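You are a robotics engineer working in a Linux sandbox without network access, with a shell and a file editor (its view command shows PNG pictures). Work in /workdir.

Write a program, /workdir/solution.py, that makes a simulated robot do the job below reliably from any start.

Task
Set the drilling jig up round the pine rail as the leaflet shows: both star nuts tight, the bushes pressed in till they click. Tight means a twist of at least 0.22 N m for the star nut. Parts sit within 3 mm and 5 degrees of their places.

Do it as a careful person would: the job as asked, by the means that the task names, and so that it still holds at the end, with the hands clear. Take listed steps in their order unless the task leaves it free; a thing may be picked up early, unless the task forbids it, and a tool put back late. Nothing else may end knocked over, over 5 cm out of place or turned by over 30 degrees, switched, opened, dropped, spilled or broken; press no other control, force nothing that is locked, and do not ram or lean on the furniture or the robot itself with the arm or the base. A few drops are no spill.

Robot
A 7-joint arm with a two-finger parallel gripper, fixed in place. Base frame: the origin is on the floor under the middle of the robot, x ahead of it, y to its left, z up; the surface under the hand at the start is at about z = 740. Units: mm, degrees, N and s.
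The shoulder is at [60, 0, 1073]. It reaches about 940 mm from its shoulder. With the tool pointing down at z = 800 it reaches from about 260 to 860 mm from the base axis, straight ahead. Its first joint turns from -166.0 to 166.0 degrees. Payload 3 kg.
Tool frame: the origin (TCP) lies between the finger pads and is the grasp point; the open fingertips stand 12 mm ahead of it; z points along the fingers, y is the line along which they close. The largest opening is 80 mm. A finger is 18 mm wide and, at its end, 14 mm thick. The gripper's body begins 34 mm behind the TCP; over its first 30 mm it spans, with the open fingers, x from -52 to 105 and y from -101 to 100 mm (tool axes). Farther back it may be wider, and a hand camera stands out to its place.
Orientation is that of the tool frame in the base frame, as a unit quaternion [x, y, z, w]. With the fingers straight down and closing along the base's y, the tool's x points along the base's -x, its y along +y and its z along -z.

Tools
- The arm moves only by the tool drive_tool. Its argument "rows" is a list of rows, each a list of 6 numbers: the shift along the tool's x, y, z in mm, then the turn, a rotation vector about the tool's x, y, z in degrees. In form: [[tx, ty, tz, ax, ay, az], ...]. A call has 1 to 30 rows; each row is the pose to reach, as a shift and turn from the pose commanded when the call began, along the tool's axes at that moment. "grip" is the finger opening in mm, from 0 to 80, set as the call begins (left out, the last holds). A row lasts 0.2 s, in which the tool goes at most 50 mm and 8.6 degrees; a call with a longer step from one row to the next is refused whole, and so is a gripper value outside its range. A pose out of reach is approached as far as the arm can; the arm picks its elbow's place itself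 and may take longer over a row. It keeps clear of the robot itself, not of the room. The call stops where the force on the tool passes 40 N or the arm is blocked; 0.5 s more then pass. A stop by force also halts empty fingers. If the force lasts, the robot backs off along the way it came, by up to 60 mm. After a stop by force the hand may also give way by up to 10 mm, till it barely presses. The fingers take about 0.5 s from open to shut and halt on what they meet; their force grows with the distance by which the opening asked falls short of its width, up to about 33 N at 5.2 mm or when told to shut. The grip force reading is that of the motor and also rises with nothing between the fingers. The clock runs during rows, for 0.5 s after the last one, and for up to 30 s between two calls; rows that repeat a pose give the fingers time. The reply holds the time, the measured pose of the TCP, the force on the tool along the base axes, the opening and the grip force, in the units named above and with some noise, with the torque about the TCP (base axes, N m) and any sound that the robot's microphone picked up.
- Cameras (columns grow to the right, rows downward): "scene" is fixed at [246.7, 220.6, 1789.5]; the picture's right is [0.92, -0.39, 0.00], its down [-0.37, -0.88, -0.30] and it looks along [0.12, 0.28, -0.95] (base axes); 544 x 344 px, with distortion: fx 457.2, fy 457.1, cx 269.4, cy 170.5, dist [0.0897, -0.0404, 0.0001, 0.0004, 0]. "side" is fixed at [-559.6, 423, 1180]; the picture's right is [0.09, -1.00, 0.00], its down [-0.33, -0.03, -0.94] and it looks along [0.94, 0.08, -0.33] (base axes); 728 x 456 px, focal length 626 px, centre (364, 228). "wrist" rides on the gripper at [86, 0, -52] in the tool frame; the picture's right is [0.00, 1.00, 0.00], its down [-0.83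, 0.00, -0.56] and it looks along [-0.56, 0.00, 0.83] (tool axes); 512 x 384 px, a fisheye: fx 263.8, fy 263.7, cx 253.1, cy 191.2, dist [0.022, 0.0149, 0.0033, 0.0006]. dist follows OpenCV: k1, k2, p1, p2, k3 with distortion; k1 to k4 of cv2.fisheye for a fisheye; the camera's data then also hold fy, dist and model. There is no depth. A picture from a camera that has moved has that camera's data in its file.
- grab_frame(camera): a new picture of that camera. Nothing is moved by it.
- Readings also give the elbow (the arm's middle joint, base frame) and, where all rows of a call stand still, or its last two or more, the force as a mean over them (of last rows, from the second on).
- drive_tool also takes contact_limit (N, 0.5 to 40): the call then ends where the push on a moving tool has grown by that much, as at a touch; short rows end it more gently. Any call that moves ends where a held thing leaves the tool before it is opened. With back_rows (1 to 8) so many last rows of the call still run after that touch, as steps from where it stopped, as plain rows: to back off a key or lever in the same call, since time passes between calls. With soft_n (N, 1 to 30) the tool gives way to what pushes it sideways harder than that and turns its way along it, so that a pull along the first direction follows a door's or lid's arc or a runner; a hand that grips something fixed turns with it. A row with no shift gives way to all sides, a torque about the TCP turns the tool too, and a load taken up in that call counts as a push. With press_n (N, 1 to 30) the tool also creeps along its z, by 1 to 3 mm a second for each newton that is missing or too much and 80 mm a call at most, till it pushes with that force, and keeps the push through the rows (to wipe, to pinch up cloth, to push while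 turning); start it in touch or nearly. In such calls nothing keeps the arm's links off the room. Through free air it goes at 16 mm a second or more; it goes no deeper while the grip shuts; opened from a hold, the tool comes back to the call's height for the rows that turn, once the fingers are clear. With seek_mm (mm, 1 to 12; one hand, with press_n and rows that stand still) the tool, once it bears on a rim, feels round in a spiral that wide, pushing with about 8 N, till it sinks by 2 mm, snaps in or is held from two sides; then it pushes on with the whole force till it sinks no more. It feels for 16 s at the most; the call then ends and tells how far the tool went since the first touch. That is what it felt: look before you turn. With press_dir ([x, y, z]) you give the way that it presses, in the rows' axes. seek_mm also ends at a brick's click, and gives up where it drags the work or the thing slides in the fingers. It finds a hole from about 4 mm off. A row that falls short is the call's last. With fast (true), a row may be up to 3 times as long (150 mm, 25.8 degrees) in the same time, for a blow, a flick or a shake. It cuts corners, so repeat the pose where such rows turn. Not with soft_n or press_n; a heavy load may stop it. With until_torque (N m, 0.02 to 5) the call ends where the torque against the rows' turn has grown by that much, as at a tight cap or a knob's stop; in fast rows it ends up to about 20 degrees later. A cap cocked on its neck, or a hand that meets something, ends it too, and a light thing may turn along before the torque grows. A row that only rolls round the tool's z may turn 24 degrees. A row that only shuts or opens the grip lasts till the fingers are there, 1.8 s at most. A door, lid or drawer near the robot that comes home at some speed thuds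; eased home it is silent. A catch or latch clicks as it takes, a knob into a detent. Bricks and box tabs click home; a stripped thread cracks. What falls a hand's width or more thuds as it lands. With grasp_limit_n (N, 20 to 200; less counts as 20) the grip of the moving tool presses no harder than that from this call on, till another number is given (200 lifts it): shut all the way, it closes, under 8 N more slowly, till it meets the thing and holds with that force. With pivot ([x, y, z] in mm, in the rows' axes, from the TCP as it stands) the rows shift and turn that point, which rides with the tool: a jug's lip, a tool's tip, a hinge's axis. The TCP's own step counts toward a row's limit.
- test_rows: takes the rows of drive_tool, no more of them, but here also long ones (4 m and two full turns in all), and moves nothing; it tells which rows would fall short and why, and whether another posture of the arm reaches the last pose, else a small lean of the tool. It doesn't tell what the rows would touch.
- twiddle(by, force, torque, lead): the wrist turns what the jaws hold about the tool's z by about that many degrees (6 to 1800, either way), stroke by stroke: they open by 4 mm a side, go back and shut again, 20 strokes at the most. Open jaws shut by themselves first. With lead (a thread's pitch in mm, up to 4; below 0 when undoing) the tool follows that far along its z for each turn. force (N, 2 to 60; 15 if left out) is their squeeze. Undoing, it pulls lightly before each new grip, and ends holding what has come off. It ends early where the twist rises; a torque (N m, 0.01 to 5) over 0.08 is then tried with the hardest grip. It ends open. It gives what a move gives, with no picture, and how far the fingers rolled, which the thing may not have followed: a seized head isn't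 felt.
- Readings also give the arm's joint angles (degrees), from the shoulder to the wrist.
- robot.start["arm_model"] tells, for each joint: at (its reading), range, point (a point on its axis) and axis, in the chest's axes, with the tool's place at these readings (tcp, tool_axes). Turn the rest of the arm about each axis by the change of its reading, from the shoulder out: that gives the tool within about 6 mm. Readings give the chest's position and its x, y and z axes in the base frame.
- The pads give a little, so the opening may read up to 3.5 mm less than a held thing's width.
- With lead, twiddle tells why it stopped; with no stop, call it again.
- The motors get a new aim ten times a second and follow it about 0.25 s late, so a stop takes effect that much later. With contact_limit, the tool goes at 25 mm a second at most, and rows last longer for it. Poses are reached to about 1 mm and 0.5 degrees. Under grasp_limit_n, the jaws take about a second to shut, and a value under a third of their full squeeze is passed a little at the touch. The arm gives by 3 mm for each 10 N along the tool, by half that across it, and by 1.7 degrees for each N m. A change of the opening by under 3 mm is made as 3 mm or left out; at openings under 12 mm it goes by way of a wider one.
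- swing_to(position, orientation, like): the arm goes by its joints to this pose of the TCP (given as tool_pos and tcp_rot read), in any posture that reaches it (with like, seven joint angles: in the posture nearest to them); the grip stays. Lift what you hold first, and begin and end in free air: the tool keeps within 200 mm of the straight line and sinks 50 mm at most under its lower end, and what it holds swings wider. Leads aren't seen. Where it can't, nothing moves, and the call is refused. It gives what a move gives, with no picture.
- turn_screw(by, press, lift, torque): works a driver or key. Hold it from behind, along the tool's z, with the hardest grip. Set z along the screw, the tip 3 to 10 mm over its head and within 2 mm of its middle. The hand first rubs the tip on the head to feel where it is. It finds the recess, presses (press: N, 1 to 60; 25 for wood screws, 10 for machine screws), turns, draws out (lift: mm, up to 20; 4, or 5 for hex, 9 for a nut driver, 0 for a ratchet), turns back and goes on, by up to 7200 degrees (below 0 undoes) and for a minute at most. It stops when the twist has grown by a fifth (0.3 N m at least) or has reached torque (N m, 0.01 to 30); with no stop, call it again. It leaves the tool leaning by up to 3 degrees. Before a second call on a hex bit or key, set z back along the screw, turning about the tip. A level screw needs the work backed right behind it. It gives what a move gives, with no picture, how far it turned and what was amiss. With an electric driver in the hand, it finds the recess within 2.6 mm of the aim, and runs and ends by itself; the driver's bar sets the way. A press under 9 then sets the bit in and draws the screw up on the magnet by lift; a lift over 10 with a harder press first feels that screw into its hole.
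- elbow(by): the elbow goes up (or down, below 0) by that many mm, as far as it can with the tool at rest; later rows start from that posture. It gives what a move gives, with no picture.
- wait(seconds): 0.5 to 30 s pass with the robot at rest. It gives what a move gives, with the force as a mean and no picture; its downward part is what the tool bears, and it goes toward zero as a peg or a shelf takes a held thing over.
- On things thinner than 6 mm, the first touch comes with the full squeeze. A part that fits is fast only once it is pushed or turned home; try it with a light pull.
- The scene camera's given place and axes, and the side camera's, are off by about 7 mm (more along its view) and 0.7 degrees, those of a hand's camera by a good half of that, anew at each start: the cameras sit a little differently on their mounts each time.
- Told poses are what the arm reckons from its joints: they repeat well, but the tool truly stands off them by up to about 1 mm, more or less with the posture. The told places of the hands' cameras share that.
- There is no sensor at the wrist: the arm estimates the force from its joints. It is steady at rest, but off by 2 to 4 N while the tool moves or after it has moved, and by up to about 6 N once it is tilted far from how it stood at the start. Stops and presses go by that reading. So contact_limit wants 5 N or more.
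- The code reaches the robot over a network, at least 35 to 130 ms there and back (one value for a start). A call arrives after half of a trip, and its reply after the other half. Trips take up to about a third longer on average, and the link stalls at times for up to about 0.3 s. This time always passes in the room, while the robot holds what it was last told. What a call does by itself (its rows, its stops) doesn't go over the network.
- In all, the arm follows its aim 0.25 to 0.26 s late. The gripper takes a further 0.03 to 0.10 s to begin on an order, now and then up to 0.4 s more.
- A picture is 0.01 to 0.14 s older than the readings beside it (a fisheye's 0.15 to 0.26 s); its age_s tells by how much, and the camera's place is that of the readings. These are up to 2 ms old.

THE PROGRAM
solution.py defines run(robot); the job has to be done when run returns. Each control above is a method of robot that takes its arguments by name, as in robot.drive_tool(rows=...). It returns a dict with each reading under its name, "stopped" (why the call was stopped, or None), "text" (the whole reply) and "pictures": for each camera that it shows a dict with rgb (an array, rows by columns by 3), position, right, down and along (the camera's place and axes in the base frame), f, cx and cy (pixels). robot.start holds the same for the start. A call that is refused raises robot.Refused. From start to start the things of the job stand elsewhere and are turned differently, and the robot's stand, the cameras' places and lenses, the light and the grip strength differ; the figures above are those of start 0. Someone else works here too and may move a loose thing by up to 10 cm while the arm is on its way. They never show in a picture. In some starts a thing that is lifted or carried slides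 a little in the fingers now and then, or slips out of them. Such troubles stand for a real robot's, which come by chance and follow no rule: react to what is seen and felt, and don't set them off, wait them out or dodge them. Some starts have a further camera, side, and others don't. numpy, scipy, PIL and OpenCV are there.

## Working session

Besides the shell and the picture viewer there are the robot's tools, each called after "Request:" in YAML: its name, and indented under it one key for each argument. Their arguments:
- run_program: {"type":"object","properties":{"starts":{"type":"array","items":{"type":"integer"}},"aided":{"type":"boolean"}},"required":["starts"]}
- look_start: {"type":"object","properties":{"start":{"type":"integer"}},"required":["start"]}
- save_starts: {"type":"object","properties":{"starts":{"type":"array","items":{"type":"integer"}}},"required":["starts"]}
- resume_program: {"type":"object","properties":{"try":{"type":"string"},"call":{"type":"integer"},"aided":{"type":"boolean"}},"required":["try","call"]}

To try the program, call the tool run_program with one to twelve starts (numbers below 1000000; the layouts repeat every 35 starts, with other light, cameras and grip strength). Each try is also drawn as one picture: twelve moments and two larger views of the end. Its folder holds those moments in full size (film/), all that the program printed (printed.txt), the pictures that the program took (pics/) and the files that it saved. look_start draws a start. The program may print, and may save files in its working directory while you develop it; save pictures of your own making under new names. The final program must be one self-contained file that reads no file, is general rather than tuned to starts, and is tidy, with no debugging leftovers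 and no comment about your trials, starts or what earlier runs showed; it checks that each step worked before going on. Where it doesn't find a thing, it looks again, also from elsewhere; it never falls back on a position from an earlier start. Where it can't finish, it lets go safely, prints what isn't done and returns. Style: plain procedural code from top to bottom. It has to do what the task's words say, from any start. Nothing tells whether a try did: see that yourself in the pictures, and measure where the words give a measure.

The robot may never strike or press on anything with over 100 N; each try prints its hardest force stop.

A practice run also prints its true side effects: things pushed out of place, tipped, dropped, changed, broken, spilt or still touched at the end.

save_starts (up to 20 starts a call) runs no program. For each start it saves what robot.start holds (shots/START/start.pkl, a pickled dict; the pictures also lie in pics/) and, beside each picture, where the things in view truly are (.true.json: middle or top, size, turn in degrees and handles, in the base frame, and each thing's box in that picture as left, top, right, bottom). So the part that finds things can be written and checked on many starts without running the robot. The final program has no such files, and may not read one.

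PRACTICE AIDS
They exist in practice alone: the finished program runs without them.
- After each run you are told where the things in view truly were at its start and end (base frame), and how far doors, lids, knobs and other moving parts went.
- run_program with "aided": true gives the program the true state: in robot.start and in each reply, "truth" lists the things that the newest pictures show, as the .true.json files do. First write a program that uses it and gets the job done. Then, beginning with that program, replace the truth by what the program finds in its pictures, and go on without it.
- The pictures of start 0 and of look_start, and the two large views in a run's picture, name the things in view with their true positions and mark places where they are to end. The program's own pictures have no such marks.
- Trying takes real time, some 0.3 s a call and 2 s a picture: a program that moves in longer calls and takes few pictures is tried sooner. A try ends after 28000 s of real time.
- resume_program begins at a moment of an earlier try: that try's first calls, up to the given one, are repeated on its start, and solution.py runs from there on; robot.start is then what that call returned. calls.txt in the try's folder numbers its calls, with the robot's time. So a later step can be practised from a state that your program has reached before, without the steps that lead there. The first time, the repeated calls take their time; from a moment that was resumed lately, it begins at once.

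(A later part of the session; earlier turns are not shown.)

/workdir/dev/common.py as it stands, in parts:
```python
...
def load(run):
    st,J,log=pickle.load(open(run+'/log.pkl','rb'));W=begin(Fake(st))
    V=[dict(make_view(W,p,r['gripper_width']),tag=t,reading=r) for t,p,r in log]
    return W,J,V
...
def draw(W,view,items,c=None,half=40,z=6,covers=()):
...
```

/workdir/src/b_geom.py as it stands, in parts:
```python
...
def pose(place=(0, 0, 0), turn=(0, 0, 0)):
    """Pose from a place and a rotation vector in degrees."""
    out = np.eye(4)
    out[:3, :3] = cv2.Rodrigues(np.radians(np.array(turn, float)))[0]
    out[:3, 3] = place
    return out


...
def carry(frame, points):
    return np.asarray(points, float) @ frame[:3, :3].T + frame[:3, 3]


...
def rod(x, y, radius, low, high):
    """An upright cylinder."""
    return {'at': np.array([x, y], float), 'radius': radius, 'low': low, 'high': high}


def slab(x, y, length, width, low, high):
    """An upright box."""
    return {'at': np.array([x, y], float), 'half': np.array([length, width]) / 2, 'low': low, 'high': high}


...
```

View /workdir/dev/t.png

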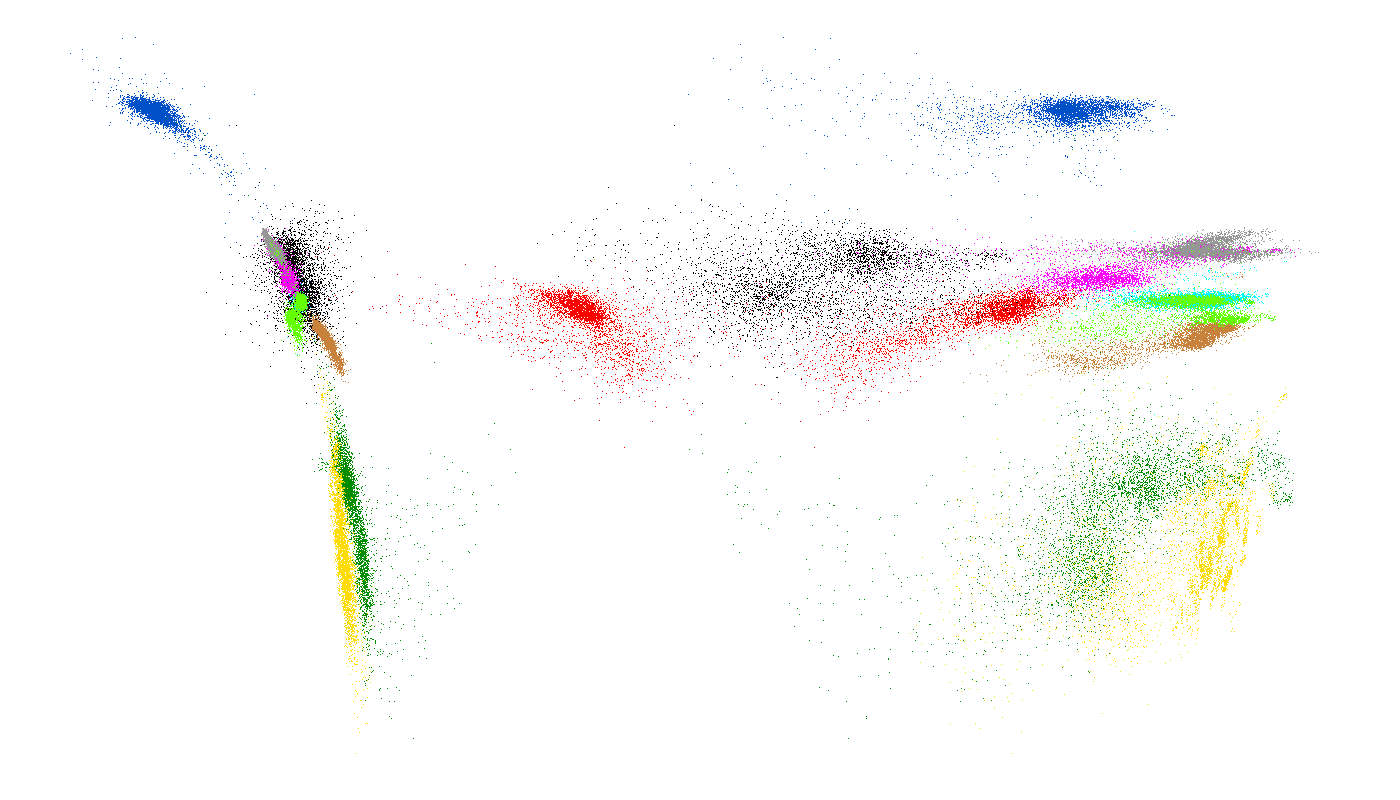

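```bash
cd /workdir; cat > dev/g6.py <<'E'
exec(open('dev/common.py').read())
W,J,V=load('runs/008_start24');W['mount'],J=pickle.load(open('runs/008_start24/cal.pkl','rb'))
FIX=[slab(250,0,110,36,0,14)]+[slab(s*159,0,18,24,0,4) for s in SIDES]+[rod(s*159,0,5,4,8) for s in SIDES]+[slab(s*85,123,10,56,0,14) for s in SIDES]+[slab(s*85,123+t*24.5,10,7,14,20) for s in SIDES for t in SIDES]
PL=J@pose((0,123,14))
out=[]
for k,c in ((10,(230,0,10)),(11,(85,123,10)),(8,(-85,123,10)),(7,(230,0,10)),(4,(230,0,10)),(11,(160,0,10))):
    out.append(draw(W,V[k],[(FIX,J)],carry(J,c),60,4,covers=[(SHAPES['plate'],PL),(BASE,J)]))
cv2.imwrite('dev/t.png',np.vstack([np.hstack(out[:3]),np.hstack(out[3:])]))
E
python3 dev/g6.py
```

```text
(no output)
```

View /workdir/dev/t.png

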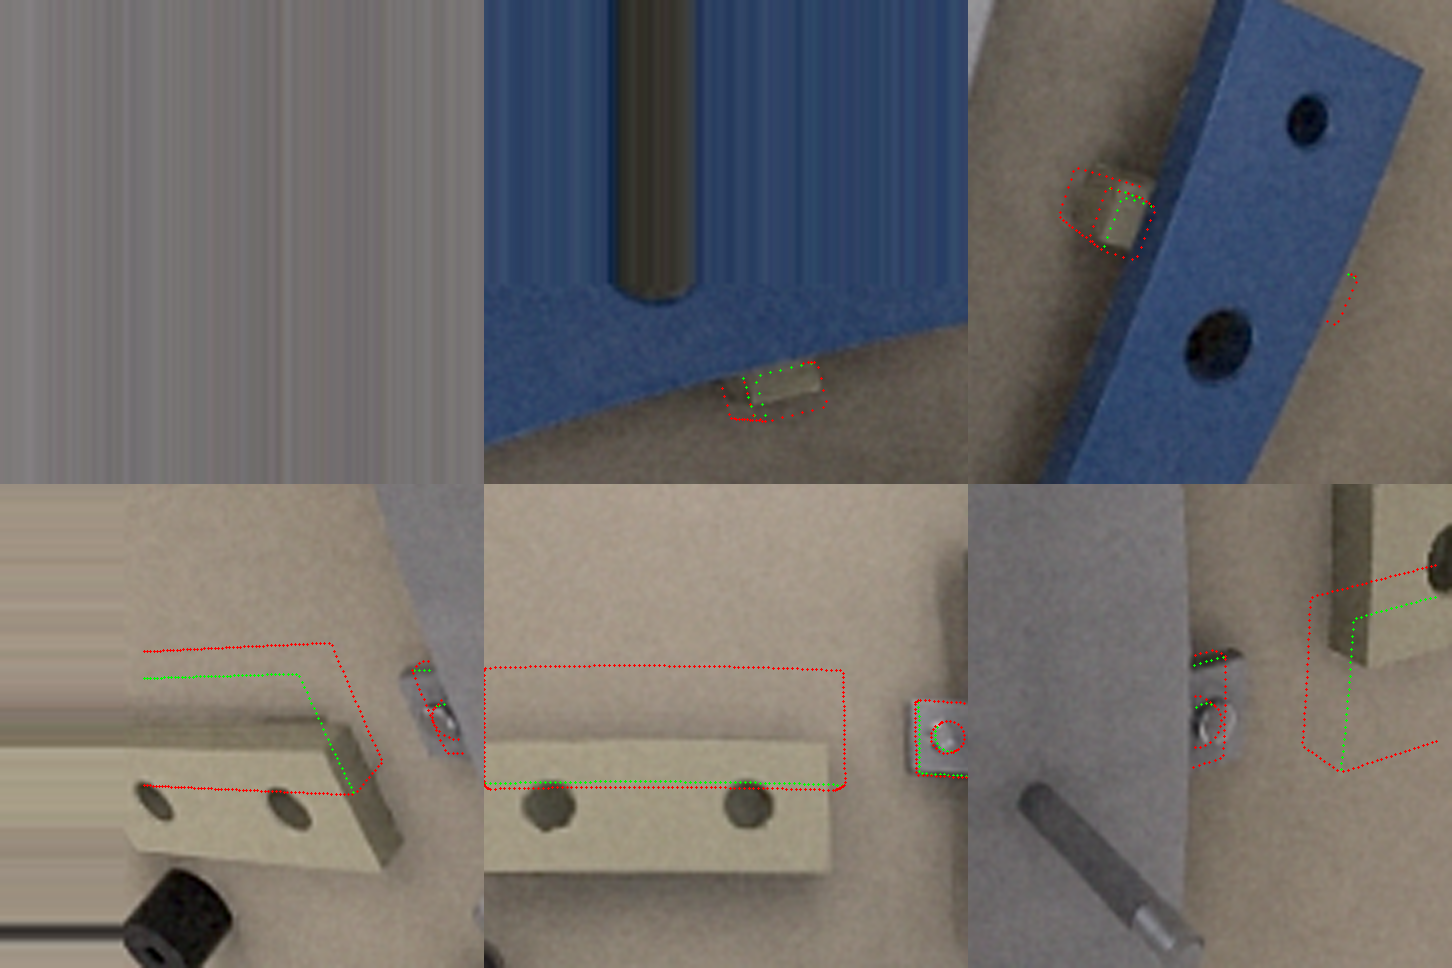

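```bash
cd /workdir; ls; ls src dev runs; wc -l src/*.py dev/*.py; cat src/a_head.py src/b_geom.py src/c_parts.py
```

```text
dev
pics
runs
shots
solution.py
src
start0
dev:
common.py
g0.py
g1.py
g2.py
g3.py
g4.py
g5.py
g6.py
lay.png
lay.py
m_scene_0.png
m_scene_1.png
m_scene_2.png
m_scene_3.png
m_side_0.png
m_side_1.png
m_side_2.png
m_side_3.png
m_side_4.png
m_side_5.png
m_side_6.png
m_wrist_0.png
m_wrist_1.png
m_wrist_2.png
m_wrist_3.png
m_wrist_4.png
mont.py
t.png
t2.png
tile.py
x1.py
x2.py
x3.py
x4.py
x5.py
xlib.py

runs:
002_start1
004_start2
005_start2
006_start2
007_start2
008_start0
008_start16
008_start24
008_start26
008_start32
008_start4

src:
a_head.py
b_geom.py
c_parts.py
d_cam.py
e_move.py
   10 src/a_head.py
  138 src/b_geom.py
   30 src/c_parts.py
  147 src/d_cam.py
  137 src/e_move.py
   22 dev/common.py
   23 dev/g0.py
   73 dev/g1.py
   41 dev/g2.py
   15 dev/g3.py
   19 dev/g4.py
   30 dev/g5.py
    8 dev/g6.py
    2 dev/lay.py
   17 dev/mont.py
   15 dev/tile.py
   15 dev/x1.py
   26 dev/x2.py
   28 dev/x3.py
   22 dev/x4.py
   31 dev/x5.py
   30 dev/xlib.py
  879 total
"""Sets the drilling jig up round the pine rail, in the leaflet's order.

Lengths are in mm. A pose is a 4 x 4 matrix. The jig's frame lies on the table under the middle of the
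base, x along the rail, y toward the leaflet, z up. Everything is measured with the hand camera, by
fitting the edges of the parts' shapes to its pictures; the camera's mount is calibrated on the base.
"""
import cv2
import numpy as np
from scipy.spatial.transform import Rotation


# ---------------------------------------------------------------- poses and shapes

def pose(place=(0, 0, 0), turn=(0, 0, 0)):
    """Pose from a place and a rotation vector in degrees."""
    out = np.eye(4)
    out[:3, :3] = cv2.Rodrigues(np.radians(np.array(turn, float)))[0]
    out[:3, 3] = place
    return out


def inverse(frame):
    out = np.eye(4)
    out[:3, :3] = frame[:3, :3].T
    out[:3, 3] = -frame[:3, :3].T @ frame[:3, 3]
    return out


def carry(frame, points):
    return np.asarray(points, float) @ frame[:3, :3].T + frame[:3, 3]


def turn_of(frame):
    return Rotation.from_matrix(frame[:3, :3]).as_rotvec(degrees=True)


def bearing(vector):
    return np.degrees(np.arctan2(vector[1], vector[0]))


def wrap(angle, period=360):
    return (angle + period / 2) % period - period / 2


def unit(vectors):
    return vectors / (np.linalg.norm(vectors, axis=-1, keepdims=True) + 1e-12)


def rod(x, y, radius, low, high):
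    """An upright cylinder."""
    return {'at': np.array([x, y], float), 'radius': radius, 'low': low, 'high': high}


def slab(x, y, length, width, low, high):
    """An upright box."""
    return {'at': np.array([x, y], float), 'half': np.array([length, width]) / 2, 'low': low, 'high': high}


def rim(piece, step):
    """Points round a piece's outline, about a step apart, and their outward normals."""
    if 'half' in piece:
        corners = np.array([[1, -1], [1, 1], [-1, 1], [-1, -1], [1, -1]]) * piece['half']
        points, normals = [], []
        for a, b in zip(corners[:-1], corners[1:]):
            count = max(2, int(np.linalg.norm(b - a) / step))
            points.append(a + (b - a) * ((np.arange(count) + 0.5) / count)[:, None])
            normals.append(np.tile(unit(np.array([b[1] - a[1], a[0] - b[0]])), (count, 1)))
        return np.vstack(points) + piece['at'], np.vstack(normals)
    angle = np.linspace(0, 2 * np.pi, max(12, int(7 * piece['radius'] / step)), endpoint=False)
    radius = piece['radius'] + piece.get('lobes', 0) * np.cos(6 * angle)
    points = radius[:, None] * np.c_[np.cos(angle), np.sin(angle)]
    along = np.roll(points, -1, 0) - np.roll(points, 1, 0)
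    return points + piece['at'], unit(np.c_[along[:, 1], -along[:, 0]])


def uprights(piece, eye):
    """The places and outward normals of a piece's upright edges that show from an eye."""
    if 'half' in piece:
        signs = np.array([[1, -1], [1, 1], [-1, 1], [-1, -1]])
        points = signs * piece['half'] + piece['at']
        facing = signs * (eye[:2] - points) > 0
        keep = facing.sum(1) == 1
        return points[keep], signs[keep] * 0.7071
    if 'lobes' in piece:
        points, normals = rim(piece, 0.5)
        facing = np.sum(normals * (eye[:2] - points), 1) > 0
        keep = (facing != np.roll(facing, 1)) & (np.linalg.norm(points - piece['at'], axis=1) > piece['radius'])
        return points[keep], normals[keep]
    away = eye[:2] - piece['at']
    spread = np.arccos(min(1.0, piece['radius'] / (np.linalg.norm(away) + 1e-9)))
    angle = np.arctan2(away[1], away[0]) + np.array([-spread, spread] if spread > 0.5 else [])
    normals = np.c_[np.cos(angle), np.sin(angle)]
    return piece['at'] + piece['radius'] * normals, normals


def shape_edges(shape, eye, step):
    """Edge points of a shape seen from an eye: places, tangents, outward directions, whether on the outline."""
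    found = []
    for piece in shape:
        if piece.get('mute'):
            continue
        points, normals = rim(piece, step)
        side = np.sum(normals * (eye[:2] - points), 1) > 0
        count = len(points)
        for z, sign in ((piece['high'], 1), (piece['low'], -1)):
            face = sign * (eye[2] - z) > 0
            keep = np.full(count, face) if piece.get('hole') else side | face
            outward = np.c_[normals, np.full(count, sign * (0.0 if face else 1.0))]
            block = np.c_[points, np.full(count, z), -normals[:, 1], normals[:, 0], np.zeros(count),
                          outward, (side != face) & (not piece.get('hole'))]
            found.append(block[keep])
        if not piece.get('hole'):
            levels = np.arange(piece['low'] + step / 2, piece['high'], step)
            for point, normal in zip(*uprights(piece, eye)):
                block = np.tile(np.r_[point, 0, 0, 0, 1, normal, 0, 1], (len(levels), 1))
                block[:, 2] = levels
                found.append(block)
    table = np.vstack(found)
    return table[:, :3], table[:, 3:6], table[:, 6:9], table[:, 9] > 0


def entry(shape, frame, eye, points, grow=0.0):
    """How far along each line from the eye to a point it first meets the shape (1 at the point, inf if never)."""
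    back = inverse(frame)
    start = carry(back, eye)
    line = carry(back, points) - start
    line[np.abs(line) < 1e-9] = 1e-9
    first = np.full(line.shape[:-1], np.inf)
    for piece in shape:
        if piece.get('hole'):
            continue
        origin = start[:2] - piece['at']
        a, b = (piece['low'] - grow - start[2]) / line[..., 2], (piece['high'] + grow - start[2]) / line[..., 2]
        near, far = np.minimum(a, b), np.maximum(a, b)
        if 'half' in piece:
            for k in (0, 1):
                half = piece['half'][k] + grow
                a, b = (-half - origin[k]) / line[..., k], (half - origin[k]) / line[..., k]
                near, far = np.maximum(near, np.minimum(a, b)), np.minimum(far, np.maximum(a, b))
        else:
            square = line[..., 0] ** 2 + line[..., 1] ** 2
            middle = -(line[..., :2] @ origin) / square
            room = middle ** 2 - (origin @ origin - (piece['radius'] + grow) ** 2) / square
            root = np.sqrt(np.maximum(room, 0))
            near, far = np.maximum(near, middle - root), np.where(room > 0, np.minimum(far, middle + root), -1)
        first = np.where((near < far) & (far > 0), np.minimum(first, near), first)
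    return first


# ---------------------------------------------------------------- the jig and its parts

def hole(x, y, size, low, high):
    return dict(rod(x, y, size, low, high), hole=True)


SIDES = (-1, 1)
DECK = 16.0
STUD_X, STUD_TOP = 113.0, 69.5
PAD_X, STOP_Y, BUSH_X = 62.0, 38.3, 70.0
STOP_PLACES = [(-PAD_X, STOP_Y), (PAD_X, STOP_Y), (0.0, -STOP_Y)]
BASE = ([slab(0, 0, 299.5, 129.5, 0, DECK)]
        + [rod(s * STUD_X, 0, 3.9, DECK, STUD_TOP) for s in SIDES]
        + [rod(s * PAD_X, t * 12, 2.8, DECK, 23.6) for s in SIDES for t in SIDES]
        + [rod(x, y, 3.9, DECK, 33) for x, y in STOP_PLACES])

# Each part stands on z = 0 of its own frame, the way up that it is fitted.
SHAPES = {
    'pad': [slab(0, 0, 25.8, 41.8, 0, 12)] + [hole(0, s * 12, 3.4, 0, 12) for s in SIDES],
    'stop': [rod(0, 0, 14.9, 0, 27)],
    'sleeve': [rod(0, 0, 11.9, 0, 32)],
    'rail': [slab(0, 0, 199.8, 44.8, 0, 20)],
    'plate': [slab(0, 0, 259.8, 39.8, 0, 10)] + [hole(s * STUD_X, 0, 4.4, 0, 10) for s in SIDES]
             + [hole(s * BUSH_X, 0, 7.0, 0, 10) for s in SIDES],
    'nut': [rod(0, 0, 9.5, 0, 15.5), dict(rod(0, 0, 17.5, 15.5, 28), lobes=2.2)],
    'bush': [rod(0, 0, 6.5, 0, 9.5), rod(0, 0, 11.8, 9.5, 23)],
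}
STRETCHED = 33.0
```

```bash
cd /workdir; cat src/d_cam.py src/e_move.py; cat dev/common.py dev/x5.py dev/g3.py
```

```text
# ---------------------------------------------------------------- the hand camera

def told_camera(picture):
    out = np.eye(4)
    out[:3, :3] = Rotation.from_matrix(np.c_[picture['right'], picture['down'], picture['along']]).as_matrix()
    out[:3, 3] = picture['position']
    return out


def bend(lens, angle):
    k, square = lens['dist'], angle * angle
    return angle * (1 + square * (k[0] + square * (k[1] + square * (k[2] + square * k[3]))))


def project(lens, points):
    """Pixels of points given in the camera's frame."""
    aside = np.hypot(points[..., 0], points[..., 1]) + 1e-9
    scale = bend(lens, np.minimum(np.arctan2(aside, points[..., 2]), 1.6)) / aside
    return np.stack([lens['cx'] + lens['f'] * scale * points[..., 0],
                     lens['cy'] + lens['fy'] * scale * points[..., 1]], -1)


def pixel_rays(lens, shape):
    """The unit ray of every pixel, in the camera's frame."""
    x, y = np.meshgrid((np.arange(shape[1]) - lens['cx']) / lens['f'], (np.arange(shape[0]) - lens['cy']) / lens['fy'])
    bent = np.hypot(x, y) + 1e-9
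    angles = np.linspace(0, 1.6, 800)
    angle = np.interp(bent, bend(lens, angles), angles)
    return np.stack([x / bent * np.sin(angle), y / bent * np.sin(angle), np.cos(angle)], -1)


def sample(image, pixels, how=cv2.INTER_LINEAR):
    """The image's values at any array of pixels."""
    flat = pixels.reshape(-1, 2).astype(np.float32)
    count = len(flat)
    flat = np.vstack([flat, np.zeros((1000 - count % 1000, 2), np.float32)]).reshape(-1, 1000, 2)
    values = cv2.remap(image, flat, None, how, borderMode=cv2.BORDER_REPLICATE)
    return values.reshape((-1,) + image.shape[2:])[:count].reshape(pixels.shape[:-1] + image.shape[2:])


def finger_shape(opening):
    """The fingers and the underside of the hand, in the tool's frame, as they hide things."""
    shape = [slab(0, 0, 44, 204, -70, -33)]
    for side in (-1, 1):
        shape += [slab(0, side * (opening / 2 + 7), 19, 15, -12, 12.5),
                  slab(0, side * (opening / 2 + 15), 21, 16, -19, -9),
                  slab(0, side * (opening / 2 + 20), 23, 27, -34, -17)]
    return shape


def camera_of(world, view):
    return view['tool'] @ world['mount']


def in_frame(view, pixels, border):
    rows, columns = view['image'].shape[:2]
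    return ((pixels[..., 0] > border) & (pixels[..., 0] < columns - 1 - border) & (pixels[..., 1] > border)
            & (pixels[..., 1] < rows - 1 - border)
            & (np.hypot(pixels[..., 0] - columns / 2, pixels[..., 1] - rows / 2) < 0.585 * columns))


def hand_cover(view):
    return [(finger_shape(view['opening']), view['tool'])]


def seen_edges(world, view, shape, frame, covers, step):
    """The edge points of a shape that show in a view: places in its frame, pixels, outward normals, outline flags."""
    camera = camera_of(world, view)
    eye = camera[:3, 3]
    local = inverse(camera) @ frame
    points, tangents, outward, outline = shape_edges(shape, carry(inverse(frame), eye), step)
    pixels = project(world['lens'], carry(local, points))
    along = unit(project(world['lens'], carry(local, points + 0.1 * tangents)) - pixels)
    normals = np.c_[along[:, 1], -along[:, 0]]
    out = project(world['lens'], carry(local, points + 0.1 * outward)) - pixels
    normals *= np.where(np.sum(normals * out, 1) < 0, -1, 1)[:, None]
    placed = carry(frame, points)
    keep = in_frame(view, pixels, 5) & (entry(shape, frame, eye, placed, -0.4) > 0.99)
    for cover, cover_frame in covers:
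        keep &= entry(cover, cover_frame, eye, placed, 0.6) > 1
    return points[keep], pixels[keep], normals[keep], outline[keep]


def find_edges(image, pixels, normals, reach):
    """Along each normal, the distance in pixels to the likeliest edge, and that edge's contrast."""
    steps = np.arange(-reach - 1, reach + 1.01, 0.5)
    along = np.c_[-normals[:, 1], normals[:, 0]]
    line = pixels[:, None] + steps[None, :, None] * normals[:, None]
    profile = sum(sample(image, line + k * along[:, None], cv2.INTER_CUBIC) for k in (-1, 0, 1)) / 3
    change = profile[:, 2:] - profile[:, :-2]
    grey = change.mean(2, keepdims=True)
    slope = np.sqrt(3 * grey[..., 0] ** 2 + 4 * np.sum((change - grey) ** 2, 2))
    steps = steps[1:-1]
    peak = (slope[:, 1:-1] >= slope[:, :-2]) & (slope[:, 1:-1] >= slope[:, 2:])
    score = peak * np.sqrt(slope[:, 1:-1]) * np.exp(-0.5 * (steps[1:-1] / (0.8 * reach)) ** 2)
    best, row = score.argmax(1) + 1, np.arange(len(pixels))
    a, b, c = slope[row, best - 1], slope[row, best], slope[row, best + 1]
    return steps[best] + np.clip(0.25 * (a - c) / (a - 2 * b + c - 1e-9), -0.5, 0.5), b * (score.max(1) > 0)


def fit_edges(world, sights, spread, reaches, step=1.5):
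    """Finds the numbers that lay shapes' edges on the pictures' edges.

    A sight is a view, a shape, a function from the numbers to the shape's pose, and the shapes that may hide it.
    The numbers start at zero and are expected within their spread. Returns them, the share of the outline
    that met an edge, and the count of edge points in sight.
    """
    spread = np.array(spread, float)
    numbers = np.zeros(len(spread))
    share, count = 0.0, 0
    for reach in reaches:
        met, rows = [], []
        for view, shape, placing, covers in sights:
            frame = placing(numbers)
            points, pixels, normals, outline = seen_edges(world, view, shape, frame, covers, step)
            if len(points) < 6:
                continue
            offset, contrast = find_edges(view['image'], pixels, normals, reach)
            back = inverse(camera_of(world, view))
            slopes = np.zeros((len(points), len(spread)))
            for k, nudge in enumerate(0.01 * np.eye(len(spread))):
                moved = project(world['lens'], carry(back @ placing(numbers + nudge), points))
                slopes[:, k] = np.sum((moved - pixels) * normals, 1) / 0.01
            trust = np.clip(contrast / view['grain'] / 4 - 0.5, 0, 1) * np.where(outline, 1, 0.6)
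            rows.append((slopes, offset, trust))
            met.append(((np.abs(offset) < 1.2) & (contrast > 2.5 * view['grain']))[outline])
        if not rows:
            return numbers, 0.0, 0
        slopes, offset, trust = (np.concatenate(column) for column in zip(*rows))
        change = np.zeros(len(spread))
        for width in (0.6 * reach, 0.35 * reach, 0.3 * reach):
            weight = trust / (1 + ((offset - slopes @ change) / width) ** 2) ** 2 / (0.5 * reach) ** 2
            change = np.linalg.solve(np.diag(spread ** -2) + slopes.T @ (slopes * weight[:, None]),
                                     slopes.T @ (weight * offset) - numbers / spread ** 2)
        numbers = numbers + change
        met = np.concatenate(met)
        share, count = (met.mean() if len(met) else 0.0), len(offset)
    return numbers, share, count


def make_view(world, picture, opening):
    image = picture['rgb'].astype(np.float32)
    rough = np.abs(image[:, 1:] - image[:, :-1]).sum(2)
    return {'image': image, 'opening': opening, 'grain': max(0.8, 0.35 * float(np.median(rough))),
            'tool': told_camera(picture) @ inverse(world['told_mount'])}


# ---------------------------------------------------------------- the arm

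def hand_pose(stance):
    """The tool's pose for a stance: x, y, z, the heading that the camera faces, and the fingers' lean that way."""
    return pose(stance[:3], (0, 0, stance[3])) @ pose(turn=(0, 180 - stance[4], 0))


def stance_of(tool):
    heading = bearing(tool[:3, 1]) - 90
    ahead = tool[:2, 2] @ [np.cos(np.radians(heading)), np.sin(np.radians(heading))]
    return np.r_[tool[:3, 3], heading, np.degrees(np.arctan2(ahead, -tool[2, 2]))]


def azimuth(world, place):
    return bearing(np.asarray(place)[:2] - world['shoulder'][:2])


def radius(world, place):
    return np.linalg.norm(np.asarray(place)[..., :2] - world['shoulder'][:2], axis=-1)


def twist(world, stance):
    """The heading counted from the arm's direction, in the turn that the last joint can make."""
    return wrap(stance[3] - azimuth(world, stance) - 45) + 45


def arm_chain(world, angles):
    """The tool's pose, and the points and axes of the joints, at these joint angles."""
    model, frame, points, axes = world['arm'], world['chest'], [], []
    for point, axis, change in zip(model['point'], model['axis'], np.asarray(angles) - model['at']):
        points.append(carry(frame, point))
        axes.append(frame[:3, :3] @ axis)
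        link = pose(turn=np.multiply(axis, change))
        link[:3, 3] = point - link[:3, :3] @ point
        frame = frame @ link
    tool = pose(model['tcp'])
    tool[:3, :3] = np.transpose(model['tool_axes'])
    return frame @ tool, np.array(points), np.array(axes)


def posture(world, stance):
    """Joint angles that reach a stance with the elbow up and room to spare, or None."""
    goal = hand_pose(stance)
    aside = np.radians(twist(world, stance))
    angles = np.array([azimuth(world, stance), 35, 0, 100, 0, 45 - stance[4] * np.cos(aside), -np.degrees(aside)])
    free = [0, 1, 3, 4, 5, 6]
    for _ in range(40):
        tool, points, axes = arm_chain(world, angles)
        miss = np.r_[goal[:3, 3] - tool[:3, 3], 300 * cv2.Rodrigues(goal[:3, :3] @ tool[:3, :3].T)[0].ravel()]
        if np.linalg.norm(miss) < 0.5:
            low, high = np.transpose(world['arm']['range'])
            inside = np.all(angles > low + 5) and np.all(angles < high - 5) and abs(angles[4]) < 110
            return angles if inside else None
        slopes = np.c_[np.cross(axes, tool[:3, 3] - points), 300 * axes][free].T
        step = np.degrees(np.linalg.solve(slopes.T @ slopes + 30 * np.eye(6), slopes.T @ miss))
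        angles[free] += step * min(1, 20 / np.abs(step).max())
        angles[3] = max(angles[3], STRETCHED)
    return None


def note(world, reply):
    """Keeps a reply's readings."""
    world['reading'] = reply
    world['tool'] = pose(reply['tool_pos'])
    world['tool'][:3, :3] = Rotation.from_quat(reply['tcp_rot']).as_matrix()
    world['opening'] = reply['gripper_width']
    return reply


def drive(world, poses, **options):
    """One call of the arm through these poses of the tool."""
    back = inverse(world['tool'])
    rows = [[round(float(value), 3) for value in np.r_[(back @ goal)[:3, 3], turn_of(back @ goal)]] for goal in poses]
    return note(world, world['robot'].drive_tool(rows=rows, **options))


def stand(world, rows=2, **options):
    return drive(world, [world['tool']] * rows, **options)


def glide(world, stances, pace=40, **options):
    """Moves through stances on straight lines. Tells whether the tool got there."""
    last = stance_of(world['tool'])
    path = []
    for stance in stances:
        stance = np.array(stance, float)
        swing = wrap(azimuth(world, stance) - azimuth(world, last))
        stance[3] = last[3] + swing + twist(world, stance) - twist(world, last)
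        change = stance - last
        count = int(max(np.linalg.norm(change[:3]) / pace, np.hypot(change[3], change[4]) / 7)) + 1
        path += [last + change * (k + 1) / count for k in range(count)]
        last = stance
    path.insert(-1, 0.7 * path[-1] + 0.3 * (path[-2] if len(path) > 1 else path[-1]))
    path.append(last)
    for first in range(0, len(path), 30):
        poses = [hand_pose(stance) for stance in path[first:first + 30]]
        if drive(world, poses, **options)['stopped'] or gap(world, poses[-1]) > 8:
            return False
    return True


def gap(world, goal):
    """How far the tool stands from a pose, a degree counting as a millimetre."""
    miss = inverse(world['tool']) @ goal
    return max(np.linalg.norm(miss[:3, 3]), np.linalg.norm(turn_of(miss)))


def tidy_elbow(world, most=15):
    """Brings the elbow back over the line from shoulder to wrist, where it has wandered off to a side."""
    wrist = arm_chain(world, world['reading']['joint angles'])[1][5] - world['shoulder']
    elbow = np.array(world['reading']['elbow']) - world['shoulder']
    side = unit(np.cross(wrist, [0, 0, 1]))
    if abs(np.degrees(np.arctan2(elbow @ side, elbow @ unit(np.cross(side, wrist))))) > most:
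        note(world, world['robot'].elbow(by=150))


def look(world):
    """A settled picture of the hand camera."""
    picture = world['robot'].grab_frame(camera='wrist')['pictures']['wrist']
    return make_view(world, picture, world['opening'])


def begin(robot):
    start = robot.start
    world = {'robot': robot, 'arm': {key: np.array(value, float) for key, value in start['arm_model'].items()}}
    world['chest'] = pose(start['chest position'])
    world['chest'][:3, :3] = np.transpose(start['chest axes'])
    world['shoulder'] = carry(world['chest'], world['arm']['point'][1])
    note(world, start)
    picture = start['pictures']['wrist']
    world['lens'] = {key: picture[key] for key in ('f', 'fy', 'cx', 'cy', 'dist')}
    world['rays'] = pixel_rays(world['lens'], picture['rgb'].shape)
    world['told_mount'] = inverse(world['tool']) @ told_camera(picture)
    world['mount'] = world['told_mount']
    return world

import glob,pickle,sys,time,json
exec(''.join(open(f).read() for f in sorted(glob.glob('/workdir/src/*.py'))))
class Fake:
    def __init__(s,st): s.start=st
def load(run):
    st,J,log=pickle.load(open(run+'/log.pkl','rb'));W=begin(Fake(st))
    V=[dict(make_view(W,p,r['gripper_width']),tag=t,reading=r) for t,p,r in log]
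    return W,J,V
def truth(s):
    th={}
    for c in ('scene','wrist','side'):
        for t in json.load(open(f'/workdir/shots/{s%35}/pics/000_{c}.true.json'))['things']: th[(t['name'],tuple(t['centre']))]=t
    return list(th.values())
def draw(W,view,items,c=None,half=40,z=6,covers=()):
    u=project(W['lens'],carry(inverse(camera_of(W,view)),c)).astype(int) if c is not None else np.array([256,192])
    hw,hh=(half,half) if c is not None else (256,192)
    im=cv2.getRectSubPix(view['image'],(2*hw+1,2*hh+1),(float(u[0]),float(u[1])))
    im=cv2.resize((255*(np.clip(im[:,:,::-1]/220,0,1))**.75).astype(np.uint8),None,fx=z,fy=z,interpolation=cv2.INTER_CUBIC)
    for sh,F in items:
        X,px,n,o=seen_edges(W,view,sh,F,hand_cover(view) if covers==() else covers,1.5)
        for q,oo in zip(px,o): cv2.circle(im,tuple(((q-u+[hw+.5,hh+.5])*z).astype(int)),1 if z>3 else 0,(0,0,255) if oo else (0,255,0),-1)
    return im
import pickle
STRETCHED = 33
def run(robot):
    world = begin(robot)
    log = []
    def snap(tag):
        pic = robot.grab_frame(camera='wrist')
        log.append((tag, pic['pictures']['wrist'], {k: v for k, v in world['reading'].items() if k not in ('pictures',)}))
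        return pic['truth']
    sc = robot.start['pictures']['scene']
    hit = sc['position'] + sc['along'] * (740 - sc['position'][2]) / sc['along'][2]
    az = azimuth(world, hit)
    p = world['shoulder'][:2] + 430 * np.array([np.cos(np.radians(az)), np.sin(np.radians(az))])
    ok = glide(world, [np.r_[p, 1080, az, -15]]); tidy_elbow(world)
    truth = snap('over') + robot.start['truth']
    pl = [t for t in truth if t['name'] == 'drill plate'][0]
    J = pose((*pl['centre'][:2], 740), (0, 0, pl['yaw'])) @ pose((0, -123, 0))
    yaw = pl['yaw'] + 90
    print('hint', carry(inverse(J), hit).round(), ok)
    def cam_at(c, head, lean):
        T = hand_pose([0, 0, 0, yaw + head, lean])
        return np.r_[carry(J, c) - carry(T, world['mount'][:3, 3]), yaw + head, lean]
    for c, head, lean in [((-270, -150, 330), 0, -25), ((-270, 60, 330), 0, -25), ((0, 60, 330), 0, -25), ((270, 60, 330), 0, -25), ((270, -150, 330), 0, -25), ((0, -150, 330), 0, -25)]:
        st = cam_at(c, head, lean)
        ok = glide(world, [st]); tidy_elbow(world); snap('survey')
        if not ok or posture(world, st) is None: print(c, ok, posture(world, st), world['reading']['joint angles'])
    for c, head, lean in [((0, -120, 180), 0, 0), ((-110, 0, 180), -80, 0), ((0, -20, 210), 0, -28), ((110, 0, 180), 80, 0), ((30, 110, 180), 160, 0)]:
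        st = cam_at(c, head, lean)
        ok = glide(world, [st]); tidy_elbow(world); snap('cal')
        if not ok or posture(world, st) is None: print(c, ok, posture(world, st), world['reading']['joint angles'])
    pickle.dump((robot.start, J, log), open('log.pkl', 'wb'))
exec(open('dev/common.py').read())
for run in sorted(glob.glob('runs/008_*')):
    W,J,V=load(run);t0=time.time()
    C=[v for v in V if v['tag']=='cal']+[V[3],V[6]]
    M0=W['mount'];n=len(C)
    def placing(x,i):
        return C[i]['tool']@M0@inverse(M0@pose(x[:3],x[3:6]))@inverse(C[i]['tool'])@pose(x[10+3*i:13+3*i])@J@pose(x[6:9],(0,0,x[9]))
    x,s,c=fit_edges(W,C,BASE[:1],placing,[4,4,4,.5,.5,.5,3,3,.1,1]+[.02]*3*n,[10,8,5,3,2],step=4)
    x1=x
    x2,s,c=fit_edges(W,C,BASE,lambda x,i:placing(x+x1,i),[4,4,4,.5,.5,.5,3,3,.1,1]+[.02]*3*n,[3,2,2,2],step=2)
    x=x1+x2
    W['mount']=M0@pose(x[:3],x[3:6]);J1=J@pose(x[6:9],(0,0,x[9]))
    print(run,x[:10].round(2),round(s,2),c,W['mount'][:3,3].round(1),round(time.time()-t0,1))
    print('   ',' '.join(str(fit_edges(W,[v],BASE,lambda y,i:J1@pose(y[:3],(0,0,y[3])),[2,2,2,.3],[3,2,2])[0].round(1)) for v in V[1:]))
    pickle.dump((W['mount'],J1),open(run+'/cal.pkl','wb'))
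```

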